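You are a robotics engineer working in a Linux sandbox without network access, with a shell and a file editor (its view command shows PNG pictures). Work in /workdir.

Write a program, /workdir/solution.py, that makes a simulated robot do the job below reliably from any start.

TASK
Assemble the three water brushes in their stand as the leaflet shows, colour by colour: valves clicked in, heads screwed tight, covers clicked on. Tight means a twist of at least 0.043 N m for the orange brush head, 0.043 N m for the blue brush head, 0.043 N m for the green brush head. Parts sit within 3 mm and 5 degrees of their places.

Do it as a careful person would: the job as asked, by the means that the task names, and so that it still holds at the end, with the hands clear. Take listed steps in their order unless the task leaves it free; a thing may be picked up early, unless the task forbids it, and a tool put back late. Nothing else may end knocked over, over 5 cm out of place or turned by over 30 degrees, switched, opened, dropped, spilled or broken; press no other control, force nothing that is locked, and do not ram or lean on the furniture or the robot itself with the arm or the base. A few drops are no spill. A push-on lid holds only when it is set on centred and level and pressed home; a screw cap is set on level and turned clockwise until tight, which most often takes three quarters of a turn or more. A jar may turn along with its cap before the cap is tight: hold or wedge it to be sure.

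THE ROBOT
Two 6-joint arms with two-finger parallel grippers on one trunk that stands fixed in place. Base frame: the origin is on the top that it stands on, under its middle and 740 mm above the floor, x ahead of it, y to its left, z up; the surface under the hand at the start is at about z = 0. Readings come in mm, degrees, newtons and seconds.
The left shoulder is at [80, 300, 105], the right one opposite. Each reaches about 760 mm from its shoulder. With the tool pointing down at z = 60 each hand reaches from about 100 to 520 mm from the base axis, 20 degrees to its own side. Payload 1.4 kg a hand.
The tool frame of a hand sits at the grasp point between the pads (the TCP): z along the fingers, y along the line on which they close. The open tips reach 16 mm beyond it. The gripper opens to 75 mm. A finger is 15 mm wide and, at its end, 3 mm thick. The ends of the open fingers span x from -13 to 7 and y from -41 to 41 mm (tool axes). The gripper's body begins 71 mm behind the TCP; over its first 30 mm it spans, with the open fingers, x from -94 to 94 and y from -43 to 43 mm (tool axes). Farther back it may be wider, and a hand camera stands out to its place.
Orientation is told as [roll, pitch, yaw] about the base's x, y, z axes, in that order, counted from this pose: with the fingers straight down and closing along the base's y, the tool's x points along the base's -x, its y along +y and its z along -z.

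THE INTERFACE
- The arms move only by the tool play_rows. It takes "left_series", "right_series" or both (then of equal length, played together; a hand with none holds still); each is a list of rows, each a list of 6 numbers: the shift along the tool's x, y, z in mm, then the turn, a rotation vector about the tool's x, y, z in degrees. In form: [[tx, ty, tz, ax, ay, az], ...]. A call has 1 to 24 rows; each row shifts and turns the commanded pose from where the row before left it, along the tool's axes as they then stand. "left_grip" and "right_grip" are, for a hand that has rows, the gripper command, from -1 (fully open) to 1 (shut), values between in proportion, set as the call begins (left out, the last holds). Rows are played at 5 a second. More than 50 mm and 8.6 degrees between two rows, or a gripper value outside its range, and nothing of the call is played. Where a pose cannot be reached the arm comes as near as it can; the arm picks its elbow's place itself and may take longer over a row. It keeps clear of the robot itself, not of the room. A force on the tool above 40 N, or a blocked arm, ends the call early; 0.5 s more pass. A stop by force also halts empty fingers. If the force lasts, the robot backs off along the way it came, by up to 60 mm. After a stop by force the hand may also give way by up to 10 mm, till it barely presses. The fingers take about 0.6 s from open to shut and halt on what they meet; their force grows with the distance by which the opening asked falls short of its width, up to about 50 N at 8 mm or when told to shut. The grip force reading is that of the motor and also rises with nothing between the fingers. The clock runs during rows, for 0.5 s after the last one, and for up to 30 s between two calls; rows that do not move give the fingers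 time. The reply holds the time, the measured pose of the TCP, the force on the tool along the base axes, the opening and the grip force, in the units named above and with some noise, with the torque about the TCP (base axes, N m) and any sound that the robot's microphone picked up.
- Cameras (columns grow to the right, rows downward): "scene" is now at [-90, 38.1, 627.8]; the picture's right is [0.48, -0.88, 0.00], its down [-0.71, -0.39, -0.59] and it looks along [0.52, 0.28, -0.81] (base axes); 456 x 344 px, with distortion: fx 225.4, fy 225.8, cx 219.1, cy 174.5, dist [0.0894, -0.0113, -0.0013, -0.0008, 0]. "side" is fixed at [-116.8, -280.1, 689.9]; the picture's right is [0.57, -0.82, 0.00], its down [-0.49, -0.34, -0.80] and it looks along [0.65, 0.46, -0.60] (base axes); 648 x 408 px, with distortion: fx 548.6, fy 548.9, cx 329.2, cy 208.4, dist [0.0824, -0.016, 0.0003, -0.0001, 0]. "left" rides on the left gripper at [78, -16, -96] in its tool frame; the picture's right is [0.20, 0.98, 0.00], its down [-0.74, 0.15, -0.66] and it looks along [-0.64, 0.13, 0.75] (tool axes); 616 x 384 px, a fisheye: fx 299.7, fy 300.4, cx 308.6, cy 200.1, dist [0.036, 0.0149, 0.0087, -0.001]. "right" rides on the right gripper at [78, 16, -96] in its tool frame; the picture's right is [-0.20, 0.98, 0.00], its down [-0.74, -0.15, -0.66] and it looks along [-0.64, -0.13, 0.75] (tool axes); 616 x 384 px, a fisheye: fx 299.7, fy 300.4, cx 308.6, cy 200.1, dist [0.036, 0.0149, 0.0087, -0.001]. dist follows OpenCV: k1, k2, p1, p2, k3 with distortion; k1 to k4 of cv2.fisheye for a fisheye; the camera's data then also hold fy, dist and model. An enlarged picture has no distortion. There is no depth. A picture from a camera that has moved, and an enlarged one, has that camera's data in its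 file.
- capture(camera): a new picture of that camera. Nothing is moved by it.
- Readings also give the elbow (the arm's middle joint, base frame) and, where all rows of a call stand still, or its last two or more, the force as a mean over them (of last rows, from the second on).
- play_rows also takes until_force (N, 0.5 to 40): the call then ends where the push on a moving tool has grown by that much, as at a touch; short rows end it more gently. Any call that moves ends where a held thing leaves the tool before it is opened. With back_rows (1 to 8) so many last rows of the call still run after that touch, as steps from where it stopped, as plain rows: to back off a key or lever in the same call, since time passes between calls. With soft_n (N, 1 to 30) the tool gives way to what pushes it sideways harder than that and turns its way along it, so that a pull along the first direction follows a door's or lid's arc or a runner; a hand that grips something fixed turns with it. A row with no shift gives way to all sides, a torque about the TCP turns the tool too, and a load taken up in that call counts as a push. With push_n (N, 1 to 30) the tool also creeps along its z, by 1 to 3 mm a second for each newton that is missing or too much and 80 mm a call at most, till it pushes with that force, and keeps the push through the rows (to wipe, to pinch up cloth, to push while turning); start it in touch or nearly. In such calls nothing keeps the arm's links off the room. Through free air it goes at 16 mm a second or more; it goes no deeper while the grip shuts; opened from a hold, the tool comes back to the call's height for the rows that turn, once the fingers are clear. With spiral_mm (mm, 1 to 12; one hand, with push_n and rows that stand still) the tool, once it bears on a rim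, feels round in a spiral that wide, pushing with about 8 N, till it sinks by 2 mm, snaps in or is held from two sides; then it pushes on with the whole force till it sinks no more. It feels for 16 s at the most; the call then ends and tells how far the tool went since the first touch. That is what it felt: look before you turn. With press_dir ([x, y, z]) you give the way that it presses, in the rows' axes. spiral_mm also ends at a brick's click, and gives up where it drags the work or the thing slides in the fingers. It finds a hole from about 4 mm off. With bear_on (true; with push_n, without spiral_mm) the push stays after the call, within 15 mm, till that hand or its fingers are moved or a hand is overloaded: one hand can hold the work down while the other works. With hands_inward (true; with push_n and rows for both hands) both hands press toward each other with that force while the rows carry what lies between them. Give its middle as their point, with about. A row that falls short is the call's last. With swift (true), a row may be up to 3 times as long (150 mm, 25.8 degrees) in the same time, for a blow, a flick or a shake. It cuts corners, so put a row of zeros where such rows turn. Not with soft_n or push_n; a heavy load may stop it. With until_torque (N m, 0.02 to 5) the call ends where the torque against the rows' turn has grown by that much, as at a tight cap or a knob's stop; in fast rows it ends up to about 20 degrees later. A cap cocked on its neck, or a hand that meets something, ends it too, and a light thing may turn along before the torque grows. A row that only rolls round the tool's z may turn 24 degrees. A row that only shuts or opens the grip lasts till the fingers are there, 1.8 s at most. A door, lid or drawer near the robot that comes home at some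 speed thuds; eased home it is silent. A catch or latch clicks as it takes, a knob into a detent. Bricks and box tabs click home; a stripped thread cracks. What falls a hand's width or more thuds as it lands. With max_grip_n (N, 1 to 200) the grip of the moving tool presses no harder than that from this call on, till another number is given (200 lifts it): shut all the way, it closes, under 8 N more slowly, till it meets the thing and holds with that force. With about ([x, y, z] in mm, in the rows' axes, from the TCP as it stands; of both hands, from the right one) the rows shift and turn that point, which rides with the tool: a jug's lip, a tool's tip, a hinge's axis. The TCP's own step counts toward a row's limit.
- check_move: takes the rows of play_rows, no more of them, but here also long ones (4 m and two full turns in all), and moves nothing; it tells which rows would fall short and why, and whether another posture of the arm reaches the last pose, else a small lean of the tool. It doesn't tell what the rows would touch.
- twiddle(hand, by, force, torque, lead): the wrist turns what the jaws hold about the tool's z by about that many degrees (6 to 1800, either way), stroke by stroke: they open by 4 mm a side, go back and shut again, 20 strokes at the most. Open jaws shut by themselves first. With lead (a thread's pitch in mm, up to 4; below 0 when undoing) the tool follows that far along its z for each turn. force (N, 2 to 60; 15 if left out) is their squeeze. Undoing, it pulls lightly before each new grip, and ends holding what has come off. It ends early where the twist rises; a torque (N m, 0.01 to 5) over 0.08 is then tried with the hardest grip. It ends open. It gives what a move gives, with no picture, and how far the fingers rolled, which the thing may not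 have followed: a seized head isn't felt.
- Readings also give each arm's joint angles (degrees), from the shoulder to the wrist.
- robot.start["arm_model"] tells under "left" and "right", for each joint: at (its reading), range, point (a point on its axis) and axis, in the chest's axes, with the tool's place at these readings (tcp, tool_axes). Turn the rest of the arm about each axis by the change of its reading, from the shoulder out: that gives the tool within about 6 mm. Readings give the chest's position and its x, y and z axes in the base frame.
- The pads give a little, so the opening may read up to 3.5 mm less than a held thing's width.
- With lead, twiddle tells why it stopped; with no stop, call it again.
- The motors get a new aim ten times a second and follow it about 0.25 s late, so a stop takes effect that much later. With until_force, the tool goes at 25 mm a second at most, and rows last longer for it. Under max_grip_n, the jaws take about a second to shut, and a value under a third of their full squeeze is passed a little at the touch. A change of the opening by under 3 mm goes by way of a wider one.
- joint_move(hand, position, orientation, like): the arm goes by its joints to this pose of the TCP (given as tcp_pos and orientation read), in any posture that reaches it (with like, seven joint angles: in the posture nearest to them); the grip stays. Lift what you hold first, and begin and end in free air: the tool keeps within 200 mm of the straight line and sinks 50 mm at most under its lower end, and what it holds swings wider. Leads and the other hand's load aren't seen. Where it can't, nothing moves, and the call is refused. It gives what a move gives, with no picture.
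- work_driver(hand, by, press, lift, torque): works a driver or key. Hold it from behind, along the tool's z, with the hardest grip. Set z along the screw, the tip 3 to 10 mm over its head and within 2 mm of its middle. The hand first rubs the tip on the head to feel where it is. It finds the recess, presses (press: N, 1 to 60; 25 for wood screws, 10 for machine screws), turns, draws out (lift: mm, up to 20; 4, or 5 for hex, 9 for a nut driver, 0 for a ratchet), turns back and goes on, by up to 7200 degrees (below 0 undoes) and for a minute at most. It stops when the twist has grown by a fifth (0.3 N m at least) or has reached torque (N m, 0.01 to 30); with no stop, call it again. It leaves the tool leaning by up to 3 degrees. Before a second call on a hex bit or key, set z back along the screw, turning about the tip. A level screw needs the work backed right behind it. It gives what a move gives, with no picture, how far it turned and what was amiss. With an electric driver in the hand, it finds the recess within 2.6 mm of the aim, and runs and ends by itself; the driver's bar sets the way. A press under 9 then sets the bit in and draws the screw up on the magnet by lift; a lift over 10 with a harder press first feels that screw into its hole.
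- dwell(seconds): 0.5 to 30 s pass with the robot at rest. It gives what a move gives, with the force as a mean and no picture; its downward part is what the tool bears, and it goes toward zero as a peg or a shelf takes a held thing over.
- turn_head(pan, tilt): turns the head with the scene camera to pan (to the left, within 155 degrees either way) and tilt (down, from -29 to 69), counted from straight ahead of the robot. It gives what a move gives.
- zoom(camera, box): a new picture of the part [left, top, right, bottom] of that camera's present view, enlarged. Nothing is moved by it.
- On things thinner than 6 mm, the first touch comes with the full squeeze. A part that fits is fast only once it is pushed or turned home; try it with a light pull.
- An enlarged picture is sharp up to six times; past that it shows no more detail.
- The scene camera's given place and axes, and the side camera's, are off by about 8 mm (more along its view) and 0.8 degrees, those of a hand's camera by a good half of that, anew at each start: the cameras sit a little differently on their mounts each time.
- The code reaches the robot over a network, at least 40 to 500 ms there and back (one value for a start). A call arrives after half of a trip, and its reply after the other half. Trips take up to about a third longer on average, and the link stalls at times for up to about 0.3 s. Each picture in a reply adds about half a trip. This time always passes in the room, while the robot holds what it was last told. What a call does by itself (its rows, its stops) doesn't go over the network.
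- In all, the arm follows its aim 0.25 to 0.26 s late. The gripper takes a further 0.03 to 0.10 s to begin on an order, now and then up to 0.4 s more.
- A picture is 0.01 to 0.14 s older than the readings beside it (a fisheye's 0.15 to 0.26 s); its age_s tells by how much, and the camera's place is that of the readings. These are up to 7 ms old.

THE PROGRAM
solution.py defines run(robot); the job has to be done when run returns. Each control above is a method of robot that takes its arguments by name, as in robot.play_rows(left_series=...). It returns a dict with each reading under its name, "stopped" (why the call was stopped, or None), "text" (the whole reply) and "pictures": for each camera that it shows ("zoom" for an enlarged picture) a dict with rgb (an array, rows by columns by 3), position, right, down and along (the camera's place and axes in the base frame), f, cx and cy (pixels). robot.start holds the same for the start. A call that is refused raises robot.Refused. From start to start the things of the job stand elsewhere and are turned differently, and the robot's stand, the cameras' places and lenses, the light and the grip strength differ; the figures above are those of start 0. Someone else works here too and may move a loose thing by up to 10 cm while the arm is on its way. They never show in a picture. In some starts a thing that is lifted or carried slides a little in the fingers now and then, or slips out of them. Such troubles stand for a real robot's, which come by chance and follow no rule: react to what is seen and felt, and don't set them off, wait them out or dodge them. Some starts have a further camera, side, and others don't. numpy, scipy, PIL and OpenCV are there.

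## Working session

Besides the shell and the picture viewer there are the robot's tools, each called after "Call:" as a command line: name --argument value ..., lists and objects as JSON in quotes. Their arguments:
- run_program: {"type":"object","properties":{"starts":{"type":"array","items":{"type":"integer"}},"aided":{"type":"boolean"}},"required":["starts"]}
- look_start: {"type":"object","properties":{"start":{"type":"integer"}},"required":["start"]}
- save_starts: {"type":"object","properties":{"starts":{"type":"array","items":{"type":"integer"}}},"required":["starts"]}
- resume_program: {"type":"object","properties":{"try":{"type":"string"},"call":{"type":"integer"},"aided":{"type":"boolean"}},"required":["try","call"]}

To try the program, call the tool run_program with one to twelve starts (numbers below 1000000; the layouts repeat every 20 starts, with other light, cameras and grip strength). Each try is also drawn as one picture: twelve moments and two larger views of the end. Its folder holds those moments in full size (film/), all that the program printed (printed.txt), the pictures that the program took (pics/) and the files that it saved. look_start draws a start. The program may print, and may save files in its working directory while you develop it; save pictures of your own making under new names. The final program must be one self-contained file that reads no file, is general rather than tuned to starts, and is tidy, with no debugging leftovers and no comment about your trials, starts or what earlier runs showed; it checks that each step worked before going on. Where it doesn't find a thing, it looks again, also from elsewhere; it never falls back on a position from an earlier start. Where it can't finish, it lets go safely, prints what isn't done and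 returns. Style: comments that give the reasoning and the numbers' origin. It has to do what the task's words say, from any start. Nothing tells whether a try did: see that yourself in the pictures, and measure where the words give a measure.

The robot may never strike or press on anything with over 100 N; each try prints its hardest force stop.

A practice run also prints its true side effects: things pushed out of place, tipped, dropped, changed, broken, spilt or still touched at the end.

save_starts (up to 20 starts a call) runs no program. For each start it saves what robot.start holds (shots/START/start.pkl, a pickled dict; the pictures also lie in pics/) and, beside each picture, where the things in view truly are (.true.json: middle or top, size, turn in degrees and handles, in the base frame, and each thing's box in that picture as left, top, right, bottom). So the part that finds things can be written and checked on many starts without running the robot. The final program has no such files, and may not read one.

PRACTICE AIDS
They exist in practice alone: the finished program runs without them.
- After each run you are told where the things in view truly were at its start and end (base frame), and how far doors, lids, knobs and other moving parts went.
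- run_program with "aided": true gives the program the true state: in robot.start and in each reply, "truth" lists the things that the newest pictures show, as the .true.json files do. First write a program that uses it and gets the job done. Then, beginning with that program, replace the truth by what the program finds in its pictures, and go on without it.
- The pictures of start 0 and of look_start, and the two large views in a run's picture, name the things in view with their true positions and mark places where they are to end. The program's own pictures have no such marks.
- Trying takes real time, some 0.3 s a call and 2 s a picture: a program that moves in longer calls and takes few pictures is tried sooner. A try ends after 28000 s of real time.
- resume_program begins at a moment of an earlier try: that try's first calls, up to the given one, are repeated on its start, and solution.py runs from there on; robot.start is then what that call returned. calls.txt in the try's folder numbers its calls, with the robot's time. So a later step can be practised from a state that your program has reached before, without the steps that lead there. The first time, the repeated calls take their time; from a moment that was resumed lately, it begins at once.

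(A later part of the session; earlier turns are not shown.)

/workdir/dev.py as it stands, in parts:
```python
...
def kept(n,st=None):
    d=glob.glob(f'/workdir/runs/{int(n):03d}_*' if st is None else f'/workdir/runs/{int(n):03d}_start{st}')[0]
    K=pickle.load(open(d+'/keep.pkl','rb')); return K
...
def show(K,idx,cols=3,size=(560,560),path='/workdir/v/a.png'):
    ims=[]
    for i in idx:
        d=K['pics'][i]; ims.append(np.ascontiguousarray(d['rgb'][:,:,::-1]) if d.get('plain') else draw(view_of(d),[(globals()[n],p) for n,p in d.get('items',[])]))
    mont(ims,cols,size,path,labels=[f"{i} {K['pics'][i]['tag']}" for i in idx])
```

```bash
cd /workdir; grep -E '^(seat|cal)' runs/014_start0/log.txt | tail -n +1 | cut -c1-170 | sed -n '1p;$p'; sed -n '/^plan/,$p' runs/014_start0/log.txt | cut -c1-220 | grep -v "^{"; python3 - <<'E'
from dev import *
K=kept(14)
idx=[i for i,d in enumerate(K['pics']) if d['tag']!='cal']
show(K,idx[:16],4,(480,480))
E
```

```text
seat True [ 0.    0.    0.    0.    0.    0.    0.    0.22  3.47  1.27 -5.32 -0.11  0.29  0.  ]
cal 0.9862258953168044 [-0.   -0.05 -0.26  0.75  0.21 -2.73  0.02  0.14  3.23  1.15 -4.9  -0.16 -0.01 -0.09] [481.47 181.43  45.01] 0.772712395393832
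plan (0, 48, np.float64(7.5))
   . 71.2  [423.9  184.6  117.37] lead [-0.1  0.3 -0.8] F [0.0, 0.2, 1.0] [0.01, 0.04, -0.05] g 28.1 0.0 
   . 76.8  [632.33 138.34 131.49] lead [-1.1 -1.  -2.1] F [-4.1, 1.0, -1.7] [-0.02, 0.01, 0.01] g 28.1 0.0 
   . 79.5  [664.56 131.97  53.24] lead [-0.1 -1.5  0.8] F [0.7, 0.1, 0.2] [0.01, 0.0, 0.03] g 28.1 0.0 
pic 8 lying 0.82
lying 0.8187250996015937 [ 0.16 -0.46  2.24 -0.   -0.18  0.12] [678.15 129.85  19.96]
   . 81.3  [671.25 128.86  47.58] lead [-0.6  0.1 -2.7] F [-6.9, 2.0, -1.2] [-0.01, -0.05, -0.04] g 28.1 0.0 
   . 82.4  [672.33 129.66  43.6 ] lead [-0.6  0.  -3.6] F [0.8, -0.2, 1.4] [0.0, 0.01, 0.0] g 28.1 0.0 
   . 83.5  [672.47 129.87  40.97] lead [-0.6 -0.  -2.9] F [-0.4, -0.1, 0.8] [0.0, 0.08, 0.01] g 28.1 0.0 
pic 9 lying 0.76
lying 0.7619047619047619 [ 1.53  0.63 -0.28  0.   -0.04  0.08] [679.68 130.36  19.62]
   . 85.1  [672.83 129.92  29.98] lead [0.3 0.3 0.5] F [4.3, -1.3, 1.1] [0.01, 0.06, 0.0] g 28.1 0.1 
   . 86.4  [674.39 129.89  33.23] lead [-0.1  0.7 -2.3] F [-3.8, 1.0, 0.3] [-0.02, -0.01, -0.01] g 28.1 0.0 
   . 87.5  [673.5  130.42  27.57] lead [0.5 0.5 1.5] F [-1.3, -0.2, -0.8] [0.0, 0.03, 0.03] g 28.1 0.0 
   . 88.6  [675.21 130.28  34.03] lead [-0.5  0.6 -2.6] F [-3.1, -0.3, -0.7] [-0.04, 0.01, 0.02] g 28.1 0.4 
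   . 89.7  [672.96 130.63  24.3 ] lead [0.8 0.3 4.7] F [2.0, -0.6, 0.3] [-0.01, -0.03, 0.01] g 28.1 0.1 
   . 90.9  [673.4  128.93  30.58] lead [1.3 1.8 3.1] F [6.3, -1.5, 0.0] [0.01, 0.02, 0.02] g 28.1 0.2 
   . 92.0  [675.36 131.19  35.44] lead [-0.1  0.6 -1.8] F [3.4, -2.0, 0.4] [0.03, 0.06, 0.01] g 28.1 0.1 
   . 93.1  [675.29 130.79  34.3 ] lead [-0.9  0.4 -4.2] F [-2.0, 1.3, -0.2] [0.0, -0.07, 0.04] g 28.1 0.0 
   . 94.2  [673.13 130.84  24.06] lead [0.3 0.  3.4] F [1.8, -1.4, 0.3] [0.0, 0.04, -0.02] g 28.1 0.1 
   . 95.3  [676.16 129.77  38.46] lead [-1.8  0.7 -6.1] F [-1.5, 0.4, 0.2] [-0.04, -0.02, 0.0] g 28.1 0.0 
pic 10 lying 0.76
lying 0.7584830339321357 [-0.34  0.17 -0.24 -0.    0.05  0.03] [679.34 130.48  19.46]
   . 97.2  [676.05 130.77  38.38] lead [-1.7 -0.3 -6. ] F [-1.4, 0.2, 0.0] [0.01, 0.0, 0.0] g 11.8 49.6 
pic 11 shut
   . 99.4  [672.35 131.41  52.22] lead [-1.1 -0.9 -1.9] F [-1.5, 0.5, -0.1] [-0.01, 0.0, -0.01] g 11.8 49.9 
   . 100.5  [672.35 131.41  52.33] lead [-1.1 -0.9 -2. ] F [-1.5, 0.1, -0.6] [0.0, -0.02, 0.0] g 11.8 50.6 
   . 102.0  [657.27 132.6   63.22] lead [-1.  -2.1  2.2] F [4.3, -1.0, 1.1] [0.02, 0.04, -0.01] g 11.8 50.0 
held 0.18232044198895028 181 [ 1.62 -1.75  1.33 -0.25  0.56  0.74] [0.41 0.29 0.37 0.97 0.23 0.17]
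pic 12 held
   . 107.9  [516.88 180.88 177.95] lead [-1.   0.5  3.9] F [3.5, -0.3, 0.8] [0.05, 0.01, 0.0] g 11.8 49.7 
   . 110.8 stopped in row 9 (left hand): the held thing left the tool; the commanded pose is now the measured one [479.41 192.67 165.86] lead [-1.1  0.6 -2.1] F [0.3, 0.0, -0.4] [0.03, 0.0, -0.01] g 0.0 35.7 heard: thud 
```

View /workdir/v/a.png

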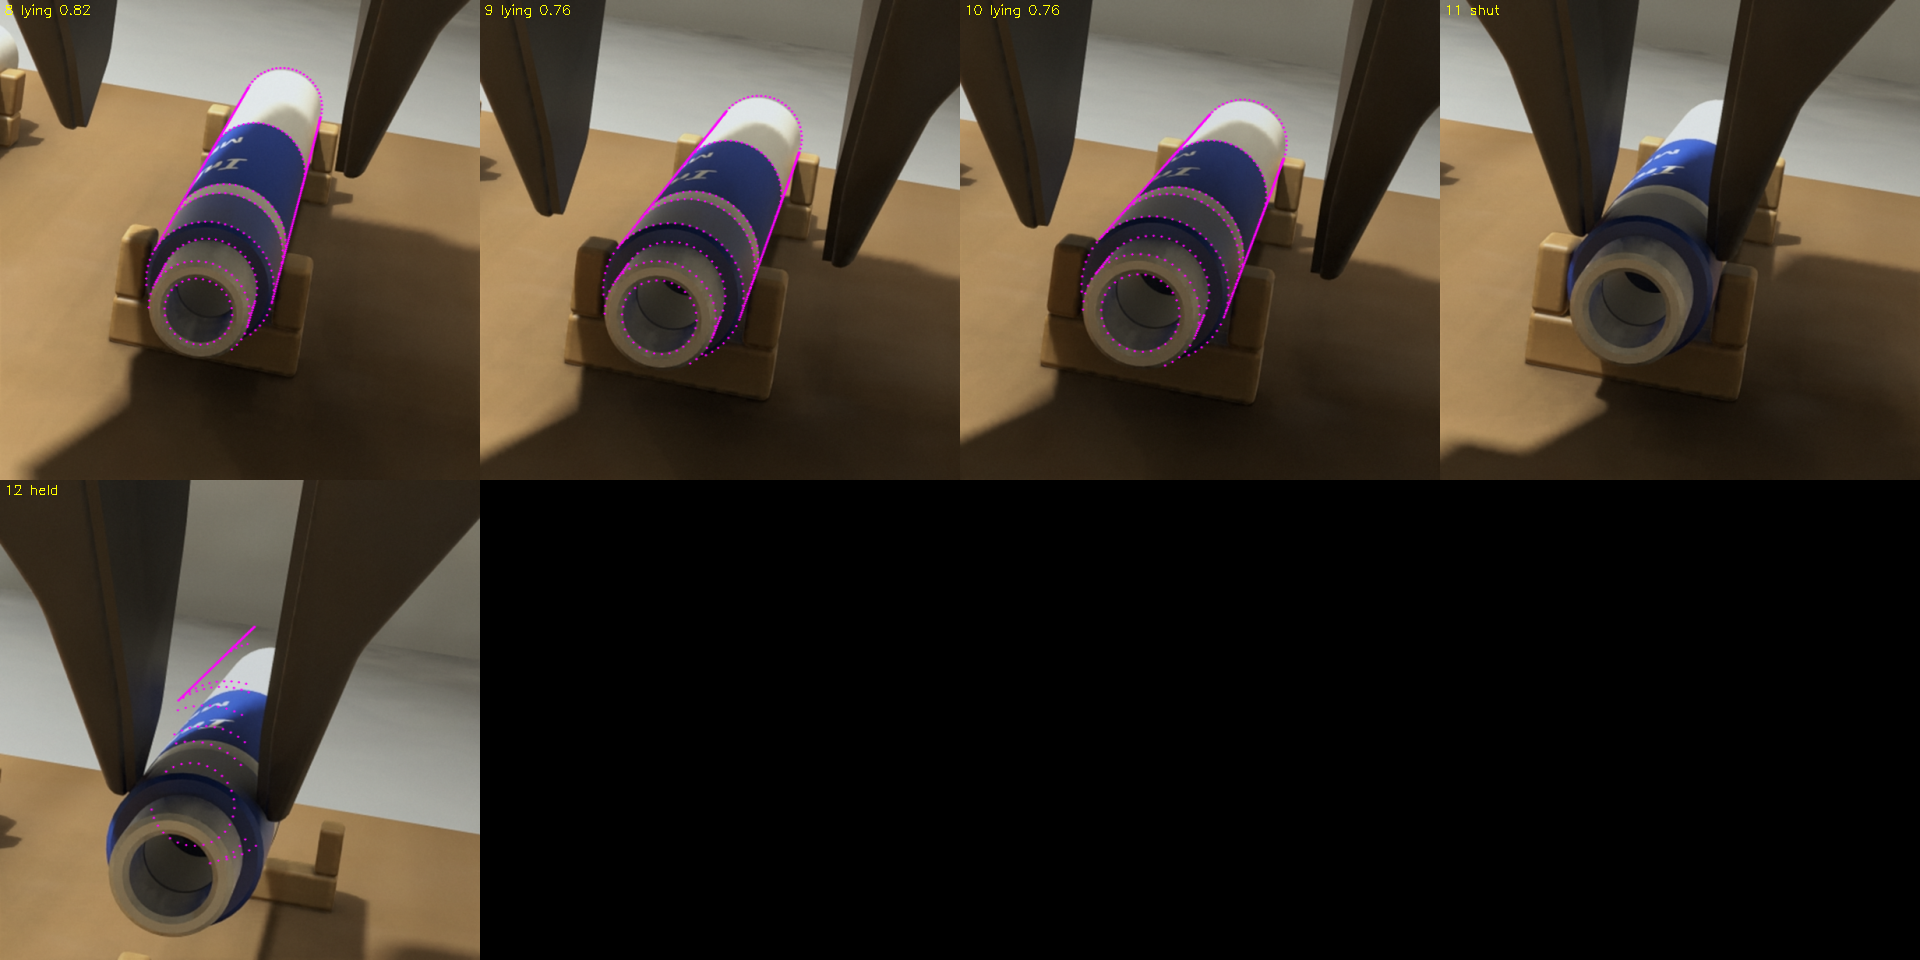

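```bash
cd /workdir && ls -la . src runs && cat mk.sh && wc -l src/* e1.py dev.py
```

```text
.:
total 504
drwxr-xr-x  8 agent agent   4096 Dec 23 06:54 .
drwxr-xr-x 22 root  root    4096 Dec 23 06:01 ..
-rw-r--r--  1 agent agent   2029 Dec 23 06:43 dev.py
-rw-r--r--  1 agent agent   3195 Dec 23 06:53 dims.py
-rw-r--r--  1 agent agent   4027 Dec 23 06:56 e1.py
-rw-r--r--  1 agent agent    198 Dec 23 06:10 grid.py
-rw-r--r--  1 agent agent   2092 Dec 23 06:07 kin.py
-rw-r--r--  1 agent agent   1521 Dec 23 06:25 kinpart.py
-rw-r--r--  1 agent agent 318622 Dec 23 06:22 kinstudy.pkl
-rw-r--r--  1 agent agent  25035 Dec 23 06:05 layouts.txt
-rw-r--r--  1 agent agent   3440 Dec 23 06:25 lib0.py
-rwxr-xr-x  1 agent agent     68 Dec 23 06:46 mk.sh
-rw-r--r--  1 agent agent   1269 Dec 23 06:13 mont.py
drwxr-xr-x  2 agent agent   4096 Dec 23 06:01 pics
-rw-r--r--  1 agent agent    817 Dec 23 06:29 pl.py
-rw-r--r--  1 agent agent   1044 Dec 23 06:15 poses.py
drwxr-xr-x 20 agent agent   4096 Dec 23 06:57 runs
drwxr-xr-x 22 agent agent   4096 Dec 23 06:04 shots
-rw-r--r--  1 agent agent  41988 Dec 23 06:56 solution.py
drwxr-xr-x  2 agent agent   4096 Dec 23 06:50 src
drwxr-xr-x  3 agent agent   4096 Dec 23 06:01 start0
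-rw-r--r--  1 agent agent   5392 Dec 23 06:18 study.py
-rw-r--r--  1 agent agent   1352 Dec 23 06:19 study2.py
-rw-r--r--  1 agent agent    500 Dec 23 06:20 study3.py
-rw-r--r--  1 agent agent   1696 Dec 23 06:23 study4.py
-rw-r--r--  1 agent agent   1616 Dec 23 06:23 study5.py
-rw-r--r--  1 agent agent   1245 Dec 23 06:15 t1.py
-rw-r--r--  1 agent agent    734 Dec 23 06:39 t2.py
-rw-r--r--  1 agent agent   2173 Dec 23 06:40 t3.py
-rw-r--r--  1 agent agent    635 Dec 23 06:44 t4.py
-rw-r--r--  1 agent agent   2449 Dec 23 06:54 t5.py
drwxr-xr-x  2 agent agent   4096 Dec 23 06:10 v

runs:
total 80
drwxr-xr-x 20 agent agent 4096 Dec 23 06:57 .
drwxr-xr-x  8 agent agent 4096 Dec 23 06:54 ..
drwxr-xr-x  3 agent agent 4096 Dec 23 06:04 002_start1
drwxr-xr-x  4 agent agent 4096 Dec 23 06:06 003_start0
drwxr-xr-x  4 agent agent 4096 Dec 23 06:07 004_start0
drwxr-xr-x  4 agent agent 4096 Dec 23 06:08 005_start0
drwxr-xr-x  4 agent agent 4096 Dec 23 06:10 006_start0
drwxr-xr-x  4 agent agent 4096 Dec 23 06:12 007_start0
drwxr-xr-x  4 agent agent 4096 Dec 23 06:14 008_start0
drwxr-xr-x  4 agent agent 4096 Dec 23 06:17 009_start0
drwxr-xr-x  4 agent agent 4096 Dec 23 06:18 009_start1
drwxr-xr-x  4 agent agent 4096 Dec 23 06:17 009_start16
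drwxr-xr-x  4 agent agent 4096 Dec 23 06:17 009_start9
drwxr-xr-x  4 agent agent 4096 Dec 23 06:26 010_start0
drwxr-xr-x  4 agent agent 4096 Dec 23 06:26 010_start9
drwxr-xr-x  4 agent agent 4096 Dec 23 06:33 011_start0
drwxr-xr-x  4 agent agent 4096 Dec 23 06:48 012_start1
drwxr-xr-x  4 agent agent 4096 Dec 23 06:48 012_start9
drwxr-xr-x  4 agent agent 4096 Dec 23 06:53 013_start1
drwxr-xr-x  4 agent agent 4096 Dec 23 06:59 014_start0

src:
total 60
drwxr-xr-x 2 agent agent 4096 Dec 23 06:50 .
drwxr-xr-x 8 agent agent 4096 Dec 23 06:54 ..
-rw-r--r-- 1 agent agent 1970 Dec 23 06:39 a_geom.py
-rw-r--r-- 1 agent agent 5876 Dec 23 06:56 b_arm.py
-rw-r--r-- 1 agent agent 9365 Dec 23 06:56 c_view.py
-rw-r--r-- 1 agent agent 5778 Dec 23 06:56 d_shapes.py
-rw-r--r-- 1 agent agent 2071 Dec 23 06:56 e_calib.py
-rw-r--r-- 1 agent agent 5487 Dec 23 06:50 f_hand.py
-rw-r--r-- 1 agent agent 3923 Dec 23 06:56 g_room.py
-rw-r--r-- 1 agent agent 3491 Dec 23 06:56 z_dev.py
#!/bin/bash
cat /workdir/src/[a-z]_*.py "$@" > /workdir/solution.py
   73 src/a_geom.py
  115 src/b_arm.py
  176 src/c_view.py
  110 src/d_shapes.py
   43 src/e_calib.py
  116 src/f_hand.py
   87 src/g_room.py
   46 src/z_dev.py
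   64 e1.py
   33 dev.py
  863 total
```

```bash
cd /workdir && cat src/a_geom.py src/b_arm.py
```

```text
import itertools

import cv2
import numpy as np
from scipy.optimize import least_squares
from scipy.spatial.transform import Rotation

UP = np.array([0.0, 0.0, 1.0])
TOOL_DOWN = np.diag([-1.0, 1.0, -1.0])  # the tool's axes at roll = pitch = yaw = 0


class Trouble(Exception):
    """A step did not work; the message says what was seen or felt."""


def unit(v):
    v = np.asarray(v, float)
    return v / (np.linalg.norm(v, axis=-1, keepdims=True) + 1e-12)


def turn(degrees):
    """Rotation matrix of a rotation vector."""
    return cv2.Rodrigues(np.radians(np.asarray(degrees, float)))[0]


def turn_of(matrix):
    """Rotation vector of a rotation matrix, in degrees."""
    return Rotation.from_matrix(matrix).as_rotvec(degrees=True)


def angle(a, b):
    return np.degrees(np.arccos(np.clip(unit(a) @ unit(b), -1, 1)))


def frame(position, axes=np.eye(3)):
    pose = np.eye(4)
    pose[:3, :3], pose[:3, 3] = axes, position
    return pose


def place(pose, points):
    return np.asarray(points, float) @ pose[:3, :3].T + pose[:3, 3]


def shifted(pose, by):
    return frame(pose[:3, 3] + by, pose[:3, :3])


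def nudged(pose, step):
    """The pose shifted by step[:3] and turned about its own origin by step[3:], in outer axes."""
    return frame(pose[:3, 3] + step[:3], turn(step[3:]) @ pose[:3, :3])


def gap(goal, pose):
    """The step that nudges pose on to goal."""
    return np.r_[goal[:3, 3] - pose[:3, 3], turn_of(goal[:3, :3] @ pose[:3, :3].T)]


def tool_axes(heading, pitch, roll=0.0):
    """Fingers towards heading and pitch degrees below level; the camera is beneath at roll 0."""
    return turn([0, 0, heading]) @ turn([0, pitch - 90, 0]) @ TOOL_DOWN @ turn([0, 0, roll])


def along(position, axis):
    """A pose whose z is the given axis: all that a round part needs."""
    z = unit(axis)
    x = unit(np.cross(np.eye(3)[np.argmin(abs(z))], z))
    return frame(position, np.c_[x, np.cross(z, x), z])


inverse = np.linalg.inv


# ---------------------------------------------------------------- the arm and its errors

JOINTS = [0, 1, 3, 4, 5, 6]  # of the seven readings the third stands for no joint


class Arm:
    """The left arm as its motors read it, and as it truly stands.

    The difference is a fixed offset in each joint, sag in shoulder and elbow, and the
    camera's seat on its mount. Places are given in the frame of this corrected arm.
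    """

    def __init__(self, start):
        model, chest = start["arm_model"]["left"], np.array(start["chest position"])
        self.zero = np.array(model["at"])[JOINTS]
        self.low, self.high = np.array(model["range"])[JOINTS].T
        self.points = np.array(model["point"])[JOINTS] + chest
        self.axes = unit(np.array(model["axis"])[JOINTS])
        axes = Rotation.from_matrix(np.array(model["tool_axes"]).T).as_matrix()
        self.tool = frame(np.array(model["tcp"]) + chest, axes)
        self.mount = inverse(read_pose(start)) @ camera_pose(start["pictures"]["left"])
        # The errors before any picture is taken: six joint offsets (degrees; the first is only a
        # choice of frame, the wrist's make up most of the 2 to 6 that the data sheet admits), sag
        # of shoulder and elbow (degrees per N m), the camera's shift (mm) and turn (degrees).
        self.expected = np.r_[np.zeros(6), 0.0, 0.22, np.zeros(6)]
        self.doubt = np.diag(np.r_[0.01, 0.6, 0.6, 5, 5, 5, 0.1, 0.12, 4, 4, 4, 0.5, 0.5, 0.5] ** 2)
        self.errors = self.expected.copy()
        # Upper arm upright, forearm level, fingers down: from here the links' sizes are read.
        tool, points, _ = self.chain(np.array([0, 0, 90, 90, 90, 0]))
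        self.square = points[:4]
        self.wrist_link = points[3, 2] - points[4, 2]
        self.wrist_centre = place(inverse(tool), points[3] - self.wrist_link * UP)

    def chain(self, q):
        """The tool's pose, and a point on and the axis of each joint."""
        axes, shift, points, joint_axes = np.eye(3), np.zeros(3), [], []
        for point, axis, by in zip(self.points, self.axes, q - self.zero):
            points.append(axes @ point + shift)
            joint_axes.append(axes @ axis)
            axes = axes @ turn(axis * by)
            shift = points[-1] - axes @ point
        return frame(shift, axes) @ self.tool, np.array(points), np.array(joint_axes)

    def bent(self, q, errors=None):
        """True joint angles for read ones. The links' masses (kg) are guesses that the sag scales."""
        errors = self.errors if errors is None else errors
        tool, points, axes = self.chain(q)
        middles = np.vstack([(points[1:4] + points[2:5]) / 2, points[5], place(tool, [-40, 0, -90])])
        weights = 9.81e-3 * np.array([1.2, 1.0, 0.45, 0.4, 0.7])
        true = q + errors[:6]
        for j in (1, 2):
            moment = weights[j - 1:] @ (middles[j - 1:] - points[j])
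            true[j] += errors[5 + j] * (moment[0] * axes[j, 1] - moment[1] * axes[j, 0])
        return true

    def true_pose(self, q, errors=None):
        return self.chain(self.bent(q, errors))[0]

    def camera(self, errors=None):
        """The camera's pose in the tool frame."""
        return nudged(self.mount, (self.errors if errors is None else errors)[8:])

    def closed_form(self, pose):
        """Joint angles for an arm whose three pitch axes are exactly parallel, elbow up."""
        base, shoulder, elbow, wrist = self.square
        fingers, centre = pose[:3, 2], place(pose, self.wrist_centre)
        bearing = np.arctan2(centre[1] - base[1], centre[0] - base[0])
        out, left = np.array([np.cos(bearing), np.sin(bearing), 0]), np.array([-np.sin(bearing), np.cos(bearing), 0])
        # In the arm's plane, as complex numbers: outward + i * upward.
        way = complex(fingers @ out, fingers[2])
        span = complex((centre - base) @ out - (shoulder - base)[0], centre[2] - shoulder[2])
        span -= self.wrist_link * way / abs(way)
        upper, fore = (complex(v[0], v[2]) for v in (elbow - shoulder, wrist - elbow))
        cosine = (abs(span) ** 2 - abs(upper) ** 2 - abs(fore) ** 2) / (2 * abs(upper * fore))
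        if abs(cosine) > 1:
            return None
        bend = np.arccos(cosine)
        lean = -np.angle(span / (abs(upper) + abs(fore) * np.exp(-1j * bend)) / upper)
        fold = bend + np.angle(fore / upper)
        yaw_axis = unit(np.cross(left, fingers))
        q = np.degrees([-bearing, lean, fold + np.pi / 2, np.angle(np.exp(-1j * (lean + fold)) / way),
                        np.arccos(np.clip(-fingers @ left, -1, 1)),
                        np.arctan2(yaw_axis @ pose[:3, 1], yaw_axis @ pose[:3, 0])])
        return q

    def solve(self, pose):
        """Joint angles at which the chain has this pose; None if it is too far away."""
        q = self.closed_form(pose)
        again = None if q is None else self.closed_form(self.chain(q)[0])
        return None if again is None else 2 * q - again

    def reach(self, pose, slack=-5):
        """Read joint angles that truly put the tool there and keep slack degrees from the stops."""
        true = self.solve(pose)
        if true is None:
            return None
        q = true - self.errors[:6]
        q = q + true - self.bent(q)
        return q if self.slack(q) > slack else None

    def slack(self, q):
        """Degrees to the nearest joint stop; the elbow is straight at 14 degrees."""
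        return min((q - self.low).min(), (self.high - q).min(), q[2] + self.errors[2] - 16)


def read_pose(reply):
    axes = Rotation.from_euler("xyz", reply["left_orientation"], degrees=True).as_matrix()
    return frame(reply["left_tcp_pos"], axes @ TOOL_DOWN)


def camera_pose(picture):
    axes = np.c_[picture["right"], picture["down"], picture["along"]]
    return frame(picture["position"], Rotation.from_matrix(axes).as_matrix())
```

```bash
cd /workdir && cat src/c_view.py src/d_shapes.py
```

```text
# ---------------------------------------------------------------- pictures and edges

def finger_corners(opening, side):
    """One finger in the tool frame: a plate that widens and thickens towards its root."""
    return np.array([[x, side * (opening / 2 + y), z] for x, y, z in (
        (7, 0, 16), (7, 3, 16), (-4.3, 0, 16), (-4.3, 3, 16), (7, 7.8, -11.3), (-52, 0, -38),
        (7, 0, -60), (7, 23, -45), (7, 26, -60), (-94, 0, -55), (-94, 26, -55))], float)


class View:
    """A picture of the hand camera, and where that camera truly stood."""

    def __init__(self, picture, arm, q, opening):
        self.rgb = picture["rgb"]
        self.size = np.array(self.rgb.shape[1::-1])
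        self.focal = np.array([picture["f"], picture.get("fy", picture["f"])])
        self.centre = np.array([picture["cx"], picture["cy"]])
        self.fisheye = picture["dist"] if picture.get("model") == "fisheye" else None
        # The camera's place is told with more digits than the tool's, so the angles come from it.
        exact = arm.solve(camera_pose(picture) @ inverse(arm.mount))
        self.q = q if exact is None else exact
        self.opening = opening
        self.locate(arm)
        self.pixels = cv2.GaussianBlur(self.rgb.astype(np.float32), (0, 0), 0.7)
        self.hand = np.zeros(self.rgb.shape[:2], np.uint8)
        palm = [[x, y, z] for x, z in ((7, -60), (-94, -60), (7, -90)) for y in (-65, 0, 65)]
        fingers = [finger_corners(opening, side) for side in (-1, 1)]
        for corners in [palm] + [f[:7] for f in fingers] + [f[4:] for f in fingers]:
            outline = np.clip(self.project(place(self.tool, corners)), -2e4, 2e4)
            cv2.fillConvexPoly(self.hand, cv2.convexHull(outline.astype(np.int32)), 1)
        margin = 2 * int(self.focal[0] / 125) + 3  # about 1 mm at the fingers
        self.hand = cv2.dilate(self.hand, np.ones((margin, margin), np.uint8))

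    def locate(self, arm):
        self.tool = arm.true_pose(self.q)
        self.pose = self.tool @ arm.camera()

    @property
    def eye(self):
        return self.pose[:3, 3]

    def project(self, points):
        p = (np.asarray(points, float) - self.eye) @ self.pose[:3, :3]
        if self.fisheye is None:
            return p[..., :2] / np.maximum(p[..., 2:], 1.0) * self.focal + self.centre
        radius = np.hypot(p[..., :1], p[..., 1:2]) + 1e-9
        return p[..., :2] / radius * self.warp(np.arctan2(radius, p[..., 2:])) * self.focal + self.centre

    def warp(self, theta):
        return theta * np.polyval(np.r_[self.fisheye[::-1], 1.0], theta * theta)

    def ray(self, pixel):
        p = (np.asarray(pixel, float) - self.centre) / self.focal
        if self.fisheye is not None:
            thetas, radius = np.linspace(0, 1.45, 300), np.linalg.norm(p) + 1e-9
            p = p / radius * np.tan(np.interp(radius, self.warp(thetas), thetas))
        return self.pose[:3, :3] @ unit(np.r_[p, 1.0])

    def on_level(self, pixel, height):
        ray = self.ray(pixel)
        return self.eye + ray * (height - self.eye[2]) / min(ray[2], -1e-3)

    def shows(self, points):
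        """Which points lie in the picture and are not behind the hand."""
        uv = self.project(points)
        inside = ((uv > 3) & (uv < self.size - 4)).all(-1)
        return inside & (self.sample(self.hand, uv) == 0)

    def sample(self, image, uv):
        uv = np.clip(np.rint(uv), 0, self.size - 1).astype(int)
        return image[uv[..., 1], uv[..., 0]]

    def trace(self, points, tangents):
        """Where edge points appear, and the edges' normals there."""
        uv = self.project(points)
        way = unit(self.project(points + 0.1 * tangents) - uv)
        return uv, np.c_[-way[:, 1], way[:, 0]]

    def best_shift(self, uv, normals, reach):
        """The shift of a whole outline, within reach pixels, that lays most of it on edges."""
        stride = max(1, int(reach / 12))
        tones = cv2.GaussianBlur(shade_blind(self.pixels), (0, 0), 0.5 + 0.5 * stride)
        gx, gy = cv2.Sobel(tones, -1, 1, 0), cv2.Sobel(tones, -1, 0, 1)
        # Edge directions as doubled angles, so that dark-to-light and light-to-dark agree.
        field = np.dstack([(gx * gx - gy * gy).sum(2), 2 * (gx * gy).sum(2)])
        field /= np.linalg.norm(field, axis=2, keepdims=True) + 0.04
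        field[self.hand > 0] = 0
        doubled = np.c_[normals[:, 0] ** 2 - normals[:, 1] ** 2, 2 * normals.prod(1)]
        steps = np.arange(-reach, reach + 1, stride)
        shifts = np.array(list(itertools.product(steps, steps)))
        match = (self.sample(field, uv + shifts[:, None]) * doubled).sum(2)
        score = (np.maximum(match, 0) ** 2).mean(1) * (1 - 0.1 * (shifts ** 2).sum(1) / reach ** 2)
        return shifts[score.argmax()], score.max()

    def edges(self, uv, normals, reach):
        """For each point the distance along its normal to an edge, and whether that is a clear one."""
        steps = np.arange(-reach - 1, reach + 1.01, 0.5)
        profile = 0
        for aside in (-2, -1, 0, 1, 2):  # five lines side by side average the grain out
            at = (uv + aside * normals[:, ::-1] * [1, -1])[:, None] + steps[:, None] * normals[:, None]
            profile = profile + cv2.remap(self.pixels, at.astype(np.float32), None, cv2.INTER_CUBIC,
                                          borderMode=cv2.BORDER_REPLICATE) / 5
        tones, steps = shade_blind(profile), steps[2:-2]
        contrast = np.linalg.norm(tones[:, 3:-1] - tones[:, 1:-3], axis=2)
        # The edge is chosen by contrast but placed by plain slope, which favours neither side.
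        slope = np.linalg.norm(profile[:, 2:] - profile[:, :-2], axis=2)
        peak = (slope[:, 1:-1] >= slope[:, :-2]) & (slope[:, 1:-1] >= slope[:, 2:])
        best = np.argmax(peak * np.sqrt(contrast) * np.exp(-(steps / reach) ** 2), axis=1)
        row = np.arange(len(uv))
        before, top, after = (slope[row, best + k] for k in range(3))
        distance = steps[best] + 0.25 * (before - after) / np.minimum(before - 2 * top + after, -1e-6)
        return distance, peak[row, best] & (contrast[row, best] > 0.012)


def shade_blind(pixels):
    """Log colours with brightness halved: shadows and highlights then count for less than hue."""
    tones = np.log(np.maximum(pixels, 0) + 20)
    return tones - 0.5 * tones.mean(-1, keepdims=True)


class Fit:
    """A shape's pose, found by pulling its outline on to the edges in one or more views.

    spread is the covariance of the guess (a step as in nudged). Results: pose, its covariance
    spread, and support, the share of the outline in view that lies on an edge.
    """

    def __init__(self, views, shape, guess, spread, reach, hidden=None):
        self.views, self.shape, self.hidden = views, shape, hidden
        self.pose, self.spread, self.support, self.seen = guess, spread, 0.0, 0
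        root = np.linalg.cholesky(spread + 1e-9 * np.eye(6))
        distance = np.linalg.norm(guess[:3, 3] - views[0].eye)
        reach = int(np.clip(reach * views[0].focal[0] / distance, 3, 60))  # from mm to pixels
        state = np.zeros(6)
        for window in (None, 6, 4, 3, 2, 2):
            rows = [self.measure(view, guess, root, state, window, reach) for view in views]
            slope, miss, clear = (np.concatenate(column) for column in zip(*rows))
            self.seen = len(miss)
            if clear.sum() < 12:
                self.support = 0.0
                return
            step, scale = np.zeros(6), (window or 6) / 4
            for _ in range(5):
                # Neighbouring points err alike, so each counts as good to a pixel only.
                weight = clear / (1 + ((miss - slope @ step) / scale) ** 2)
                normal = slope.T @ (weight[:, None] * slope) + np.eye(6)
                step = np.linalg.solve(normal, slope.T @ (weight * miss) - state)
            state = state + step
            self.pose = nudged(guess, root @ state)
            self.support = np.mean(clear & (abs(miss - slope @ step) < 1.0))
        self.spread = root @ inverse(normal) @ root.T

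    def measure(self, view, guess, root, state, window, reach):
        points, tangents, visible = self.shape.outline(self.pose, view.eye)
        visible = visible & view.shows(points)
        if self.hidden is not None:
            visible &= ~self.hidden(points, view.eye)
        if visible.sum() < 6:
            return np.zeros((0, 6)), np.zeros(0), np.zeros(0, bool)
        points = points[visible]
        uv, normals = view.trace(points, tangents[visible])
        arms = points - self.pose[:3, 3]
        moves = [0.1 * axis for axis in np.eye(3)] + [np.radians(0.1) * np.cross(axis, arms) for axis in np.eye(3)]
        slope = np.stack([((view.project(points + move) - uv) * normals).sum(1) for move in moves], 1) * 10 @ root
        if window is None:
            return slope, normals @ view.best_shift(uv, normals, reach)[0], np.ones(len(uv), bool)
        return (slope,) + view.edges(uv, normals, window)


def spread_of(mm, degrees, axes=np.eye(3), lever=np.zeros(3)):
    """Covariance of a pose that may shift along axes and turn about a point lever from its origin."""
    effect = np.kron(np.eye(2), axes)
    effect[:3, 3:] = np.radians(np.cross(lever, axes.T).T)
    return effect @ np.diag(np.r_[np.ones(3) * mm, np.ones(3) * degrees] ** 2) @ effect.T


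# ---------------------------------------------------------------- the kit's shapes
# All sizes are in mm and were measured in enlarged pictures of the kit.

COLOURS = ("orange", "blue", "green")


class Stand:
    """A wooden block on a black plate. Its frame: middle of the top, y towards the labels."""

    LENGTH, WIDTH, BLOCK, HEIGHT, PITCH, HOLE, LABEL = 184.0, 44.0, 31.3, 40.0, 65.0, 7.6, 15.5
    PLATE = (200.0, 70.0)
    HOLES = np.array([[-PITCH, 0, 0], [0, 0, 0], [PITCH, 0, 0]])

    def __init__(self):
        edges = [self.rectangle([0, 0, 0], self.LENGTH, self.WIDTH, 3, False),
                 self.rectangle([0, 0, -self.BLOCK], self.LENGTH, self.WIDTH, 4, True)]
        around = np.linspace(0, 2 * np.pi, 24, endpoint=False)
        radial = np.c_[np.cos(around), np.sin(around), 0 * around]
        for hole in self.HOLES:
            edges.append(np.c_[hole + self.HOLE * radial, np.cross(UP, radial), 0 * radial + UP])
            edges.append(self.rectangle(hole + [0, self.LABEL, 0.3], 28, 8, 2.5, False))
        self.points, self.tangents, self.faces = np.split(np.vstack(edges), 3, axis=1)

    @staticmethod
    def rectangle(middle, length, width, spacing, on_walls):
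        rows = []
        for way, out, size, depth in (([1, 0, 0], [0, 1, 0], length, width), ([0, 1, 0], [1, 0, 0], width, length)):
            for side in (np.array(out), -np.array(out)):
                for s in np.linspace(-1, 1, int(size / spacing)) * (size / 2 - 1.5):
                    rows.append(np.r_[middle + side * depth / 2 + s * np.array(way), way, side if on_walls else UP])
        return np.array(rows)

    def outline(self, pose, eye):
        points, axes = place(pose, self.points), pose[:3, :3]
        return points, self.tangents @ axes.T, (unit(eye - points) * (self.faces @ axes.T)).sum(1) > 0.12


class Round:
    """A turned part. Its frame: middle of the end that goes down, z up along its axis.

    sides are (from, to, radius, radius) pieces of its wall. rings are (height, radius) edges
    round it; the ones in mouths are openings in its top.
    """

    def __init__(self, sides, rings, mouths=()):
        self.sides = np.array(sides, float)
        self.length, self.radius = self.sides[:, 1].max(), self.sides[:, 2:].max()
        self.flanks = np.array([[a + s * (b - a), ra + s * (rb - ra), (rb - ra) / (b - a), side]
                                for a, b, ra, rb in sides for side in (-1, 1) if b - a > 1.5
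                                for s in (np.arange(int((b - a) / 0.8)) + 1) / (int((b - a) / 0.8) + 1)])
        self.rings = np.array([[h, r, t, (h, r) in mouths] for h, r in list(rings) + list(mouths)
                               for t in np.linspace(0, 2 * np.pi, int(8 * r), endpoint=False)])

    def outline(self, pose, eye):
        eye = place(inverse(pose), eye)
        bearing, off_axis = np.arctan2(eye[1], eye[0]), np.hypot(eye[0], eye[1]) + 1e-6
        h, r, taper, side = self.flanks.T
        grazing = (r + taper * (eye[2] - h)) / off_axis
        t = bearing + side * np.arccos(np.clip(grazing, -1, 1))
        flank = np.c_[r * np.cos(t), r * np.sin(t), h], unit(np.c_[taper * np.cos(t), taper * np.sin(t), 1 + 0 * t])
        h, r, t, mouth = self.rings.T
        ring = np.c_[r * np.cos(t), r * np.sin(t), h], np.c_[-np.sin(t), np.cos(t), 0 * t]
        points, tangents = np.vstack([flank[0], ring[0]]), np.vstack([flank[1], ring[1]])
        visible = ~self.blocks(points, eye, -0.08)
        visible[:len(grazing)] &= abs(grazing) < 0.9
        visible[len(grazing):] &= (mouth == 0) | (eye[2] > h + 0.2 * off_axis)
        return place(pose, points), tangents @ pose[:3, :3].T, visible

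    def blocks(self, points, eye, margin):
        """Whether the part stands between points and eye, all in the part's own frame."""
        way = eye - points
        way[:, 2] += 1e-6
        nearest = -(points[:, :2] * way[:, :2]).sum(1) / ((way[:, :2] ** 2).sum(1) + 1e-9)
        blocked = np.zeros(len(points), bool)
        for a, b, ra, rb in self.sides:
            ends = np.sort([(h - points[:, 2]) / way[:, 2] for h in (a - margin, b + margin)], axis=0)
            ends = np.clip(ends, 0, 1)
            at = points + np.clip(nearest, *ends)[:, None] * way
            inside = np.hypot(at[:, 0], at[:, 1]) < np.interp(at[:, 2], [a, b], [ra, rb]) + margin
            blocked |= inside & (ends[1] > ends[0])
        return blocked


class Fingers:
    """The outline of the wide open fingertips, in the tool frame."""

    def __init__(self, opening):
        outer = [(7, 3.35, 14), (7, 7.75, -11.3), (7, 14.7, -28)]
        inner = [(6.5, 0.1, 16), (-4.25, 0.1, 16), (-27.2, 0.1, -10)]
        rows = []
        for side, line in itertools.product((-1, 1), (outer, inner)):
            line = (np.array(line) + [0, opening / 2, 0]) * [1, side, 1]
            for a, b in zip(line, line[1:]):
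                rows += [np.r_[a + s * (b - a), unit(b - a)] for s in np.linspace(0.12, 0.88, 16)]
        self.points, self.tangents = np.split(np.array(rows), 2, axis=1)

    def outline(self, pose, eye):
        return place(pose, self.points), self.tangents @ pose[:3, :3].T, np.ones(len(self.points), bool)


STAND = Stand()
BARREL = Round([(0, 96, 7.5, 7.5), (96, 104, 5.6, 5.6)],
               [(0.3, 7.5), (46, 7.5), (80, 7.5), (84, 7.5), (95.6, 7.5), (96, 5.6), (103.6, 5.6)], [(104, 3.75)])
VALVE = Round([(0, 12.4, 3.5, 3.5), (12.4, 14.4, 5.3, 5.3), (14.4, 23, 4, 4), (23, 24, 4, 3)],
              [(0, 3.5), (12.4, 5.3), (14.4, 5.3), (14.4, 4), (23, 4), (24, 3)])
HEAD = Round([(0, 22.4, 8, 8), (22.4, 23.4, 8, 7.2), (23.4, 34.5, 5.9, 5.9), (34.5, 47, 5.9, 2.3)],
             [(0, 8), (23.4, 5.9)])
COVER = Round([(0, 47.2, 8.45, 8.45)], [(0, 8.45), (44, 8.45), (47.2, 8.45)])
```

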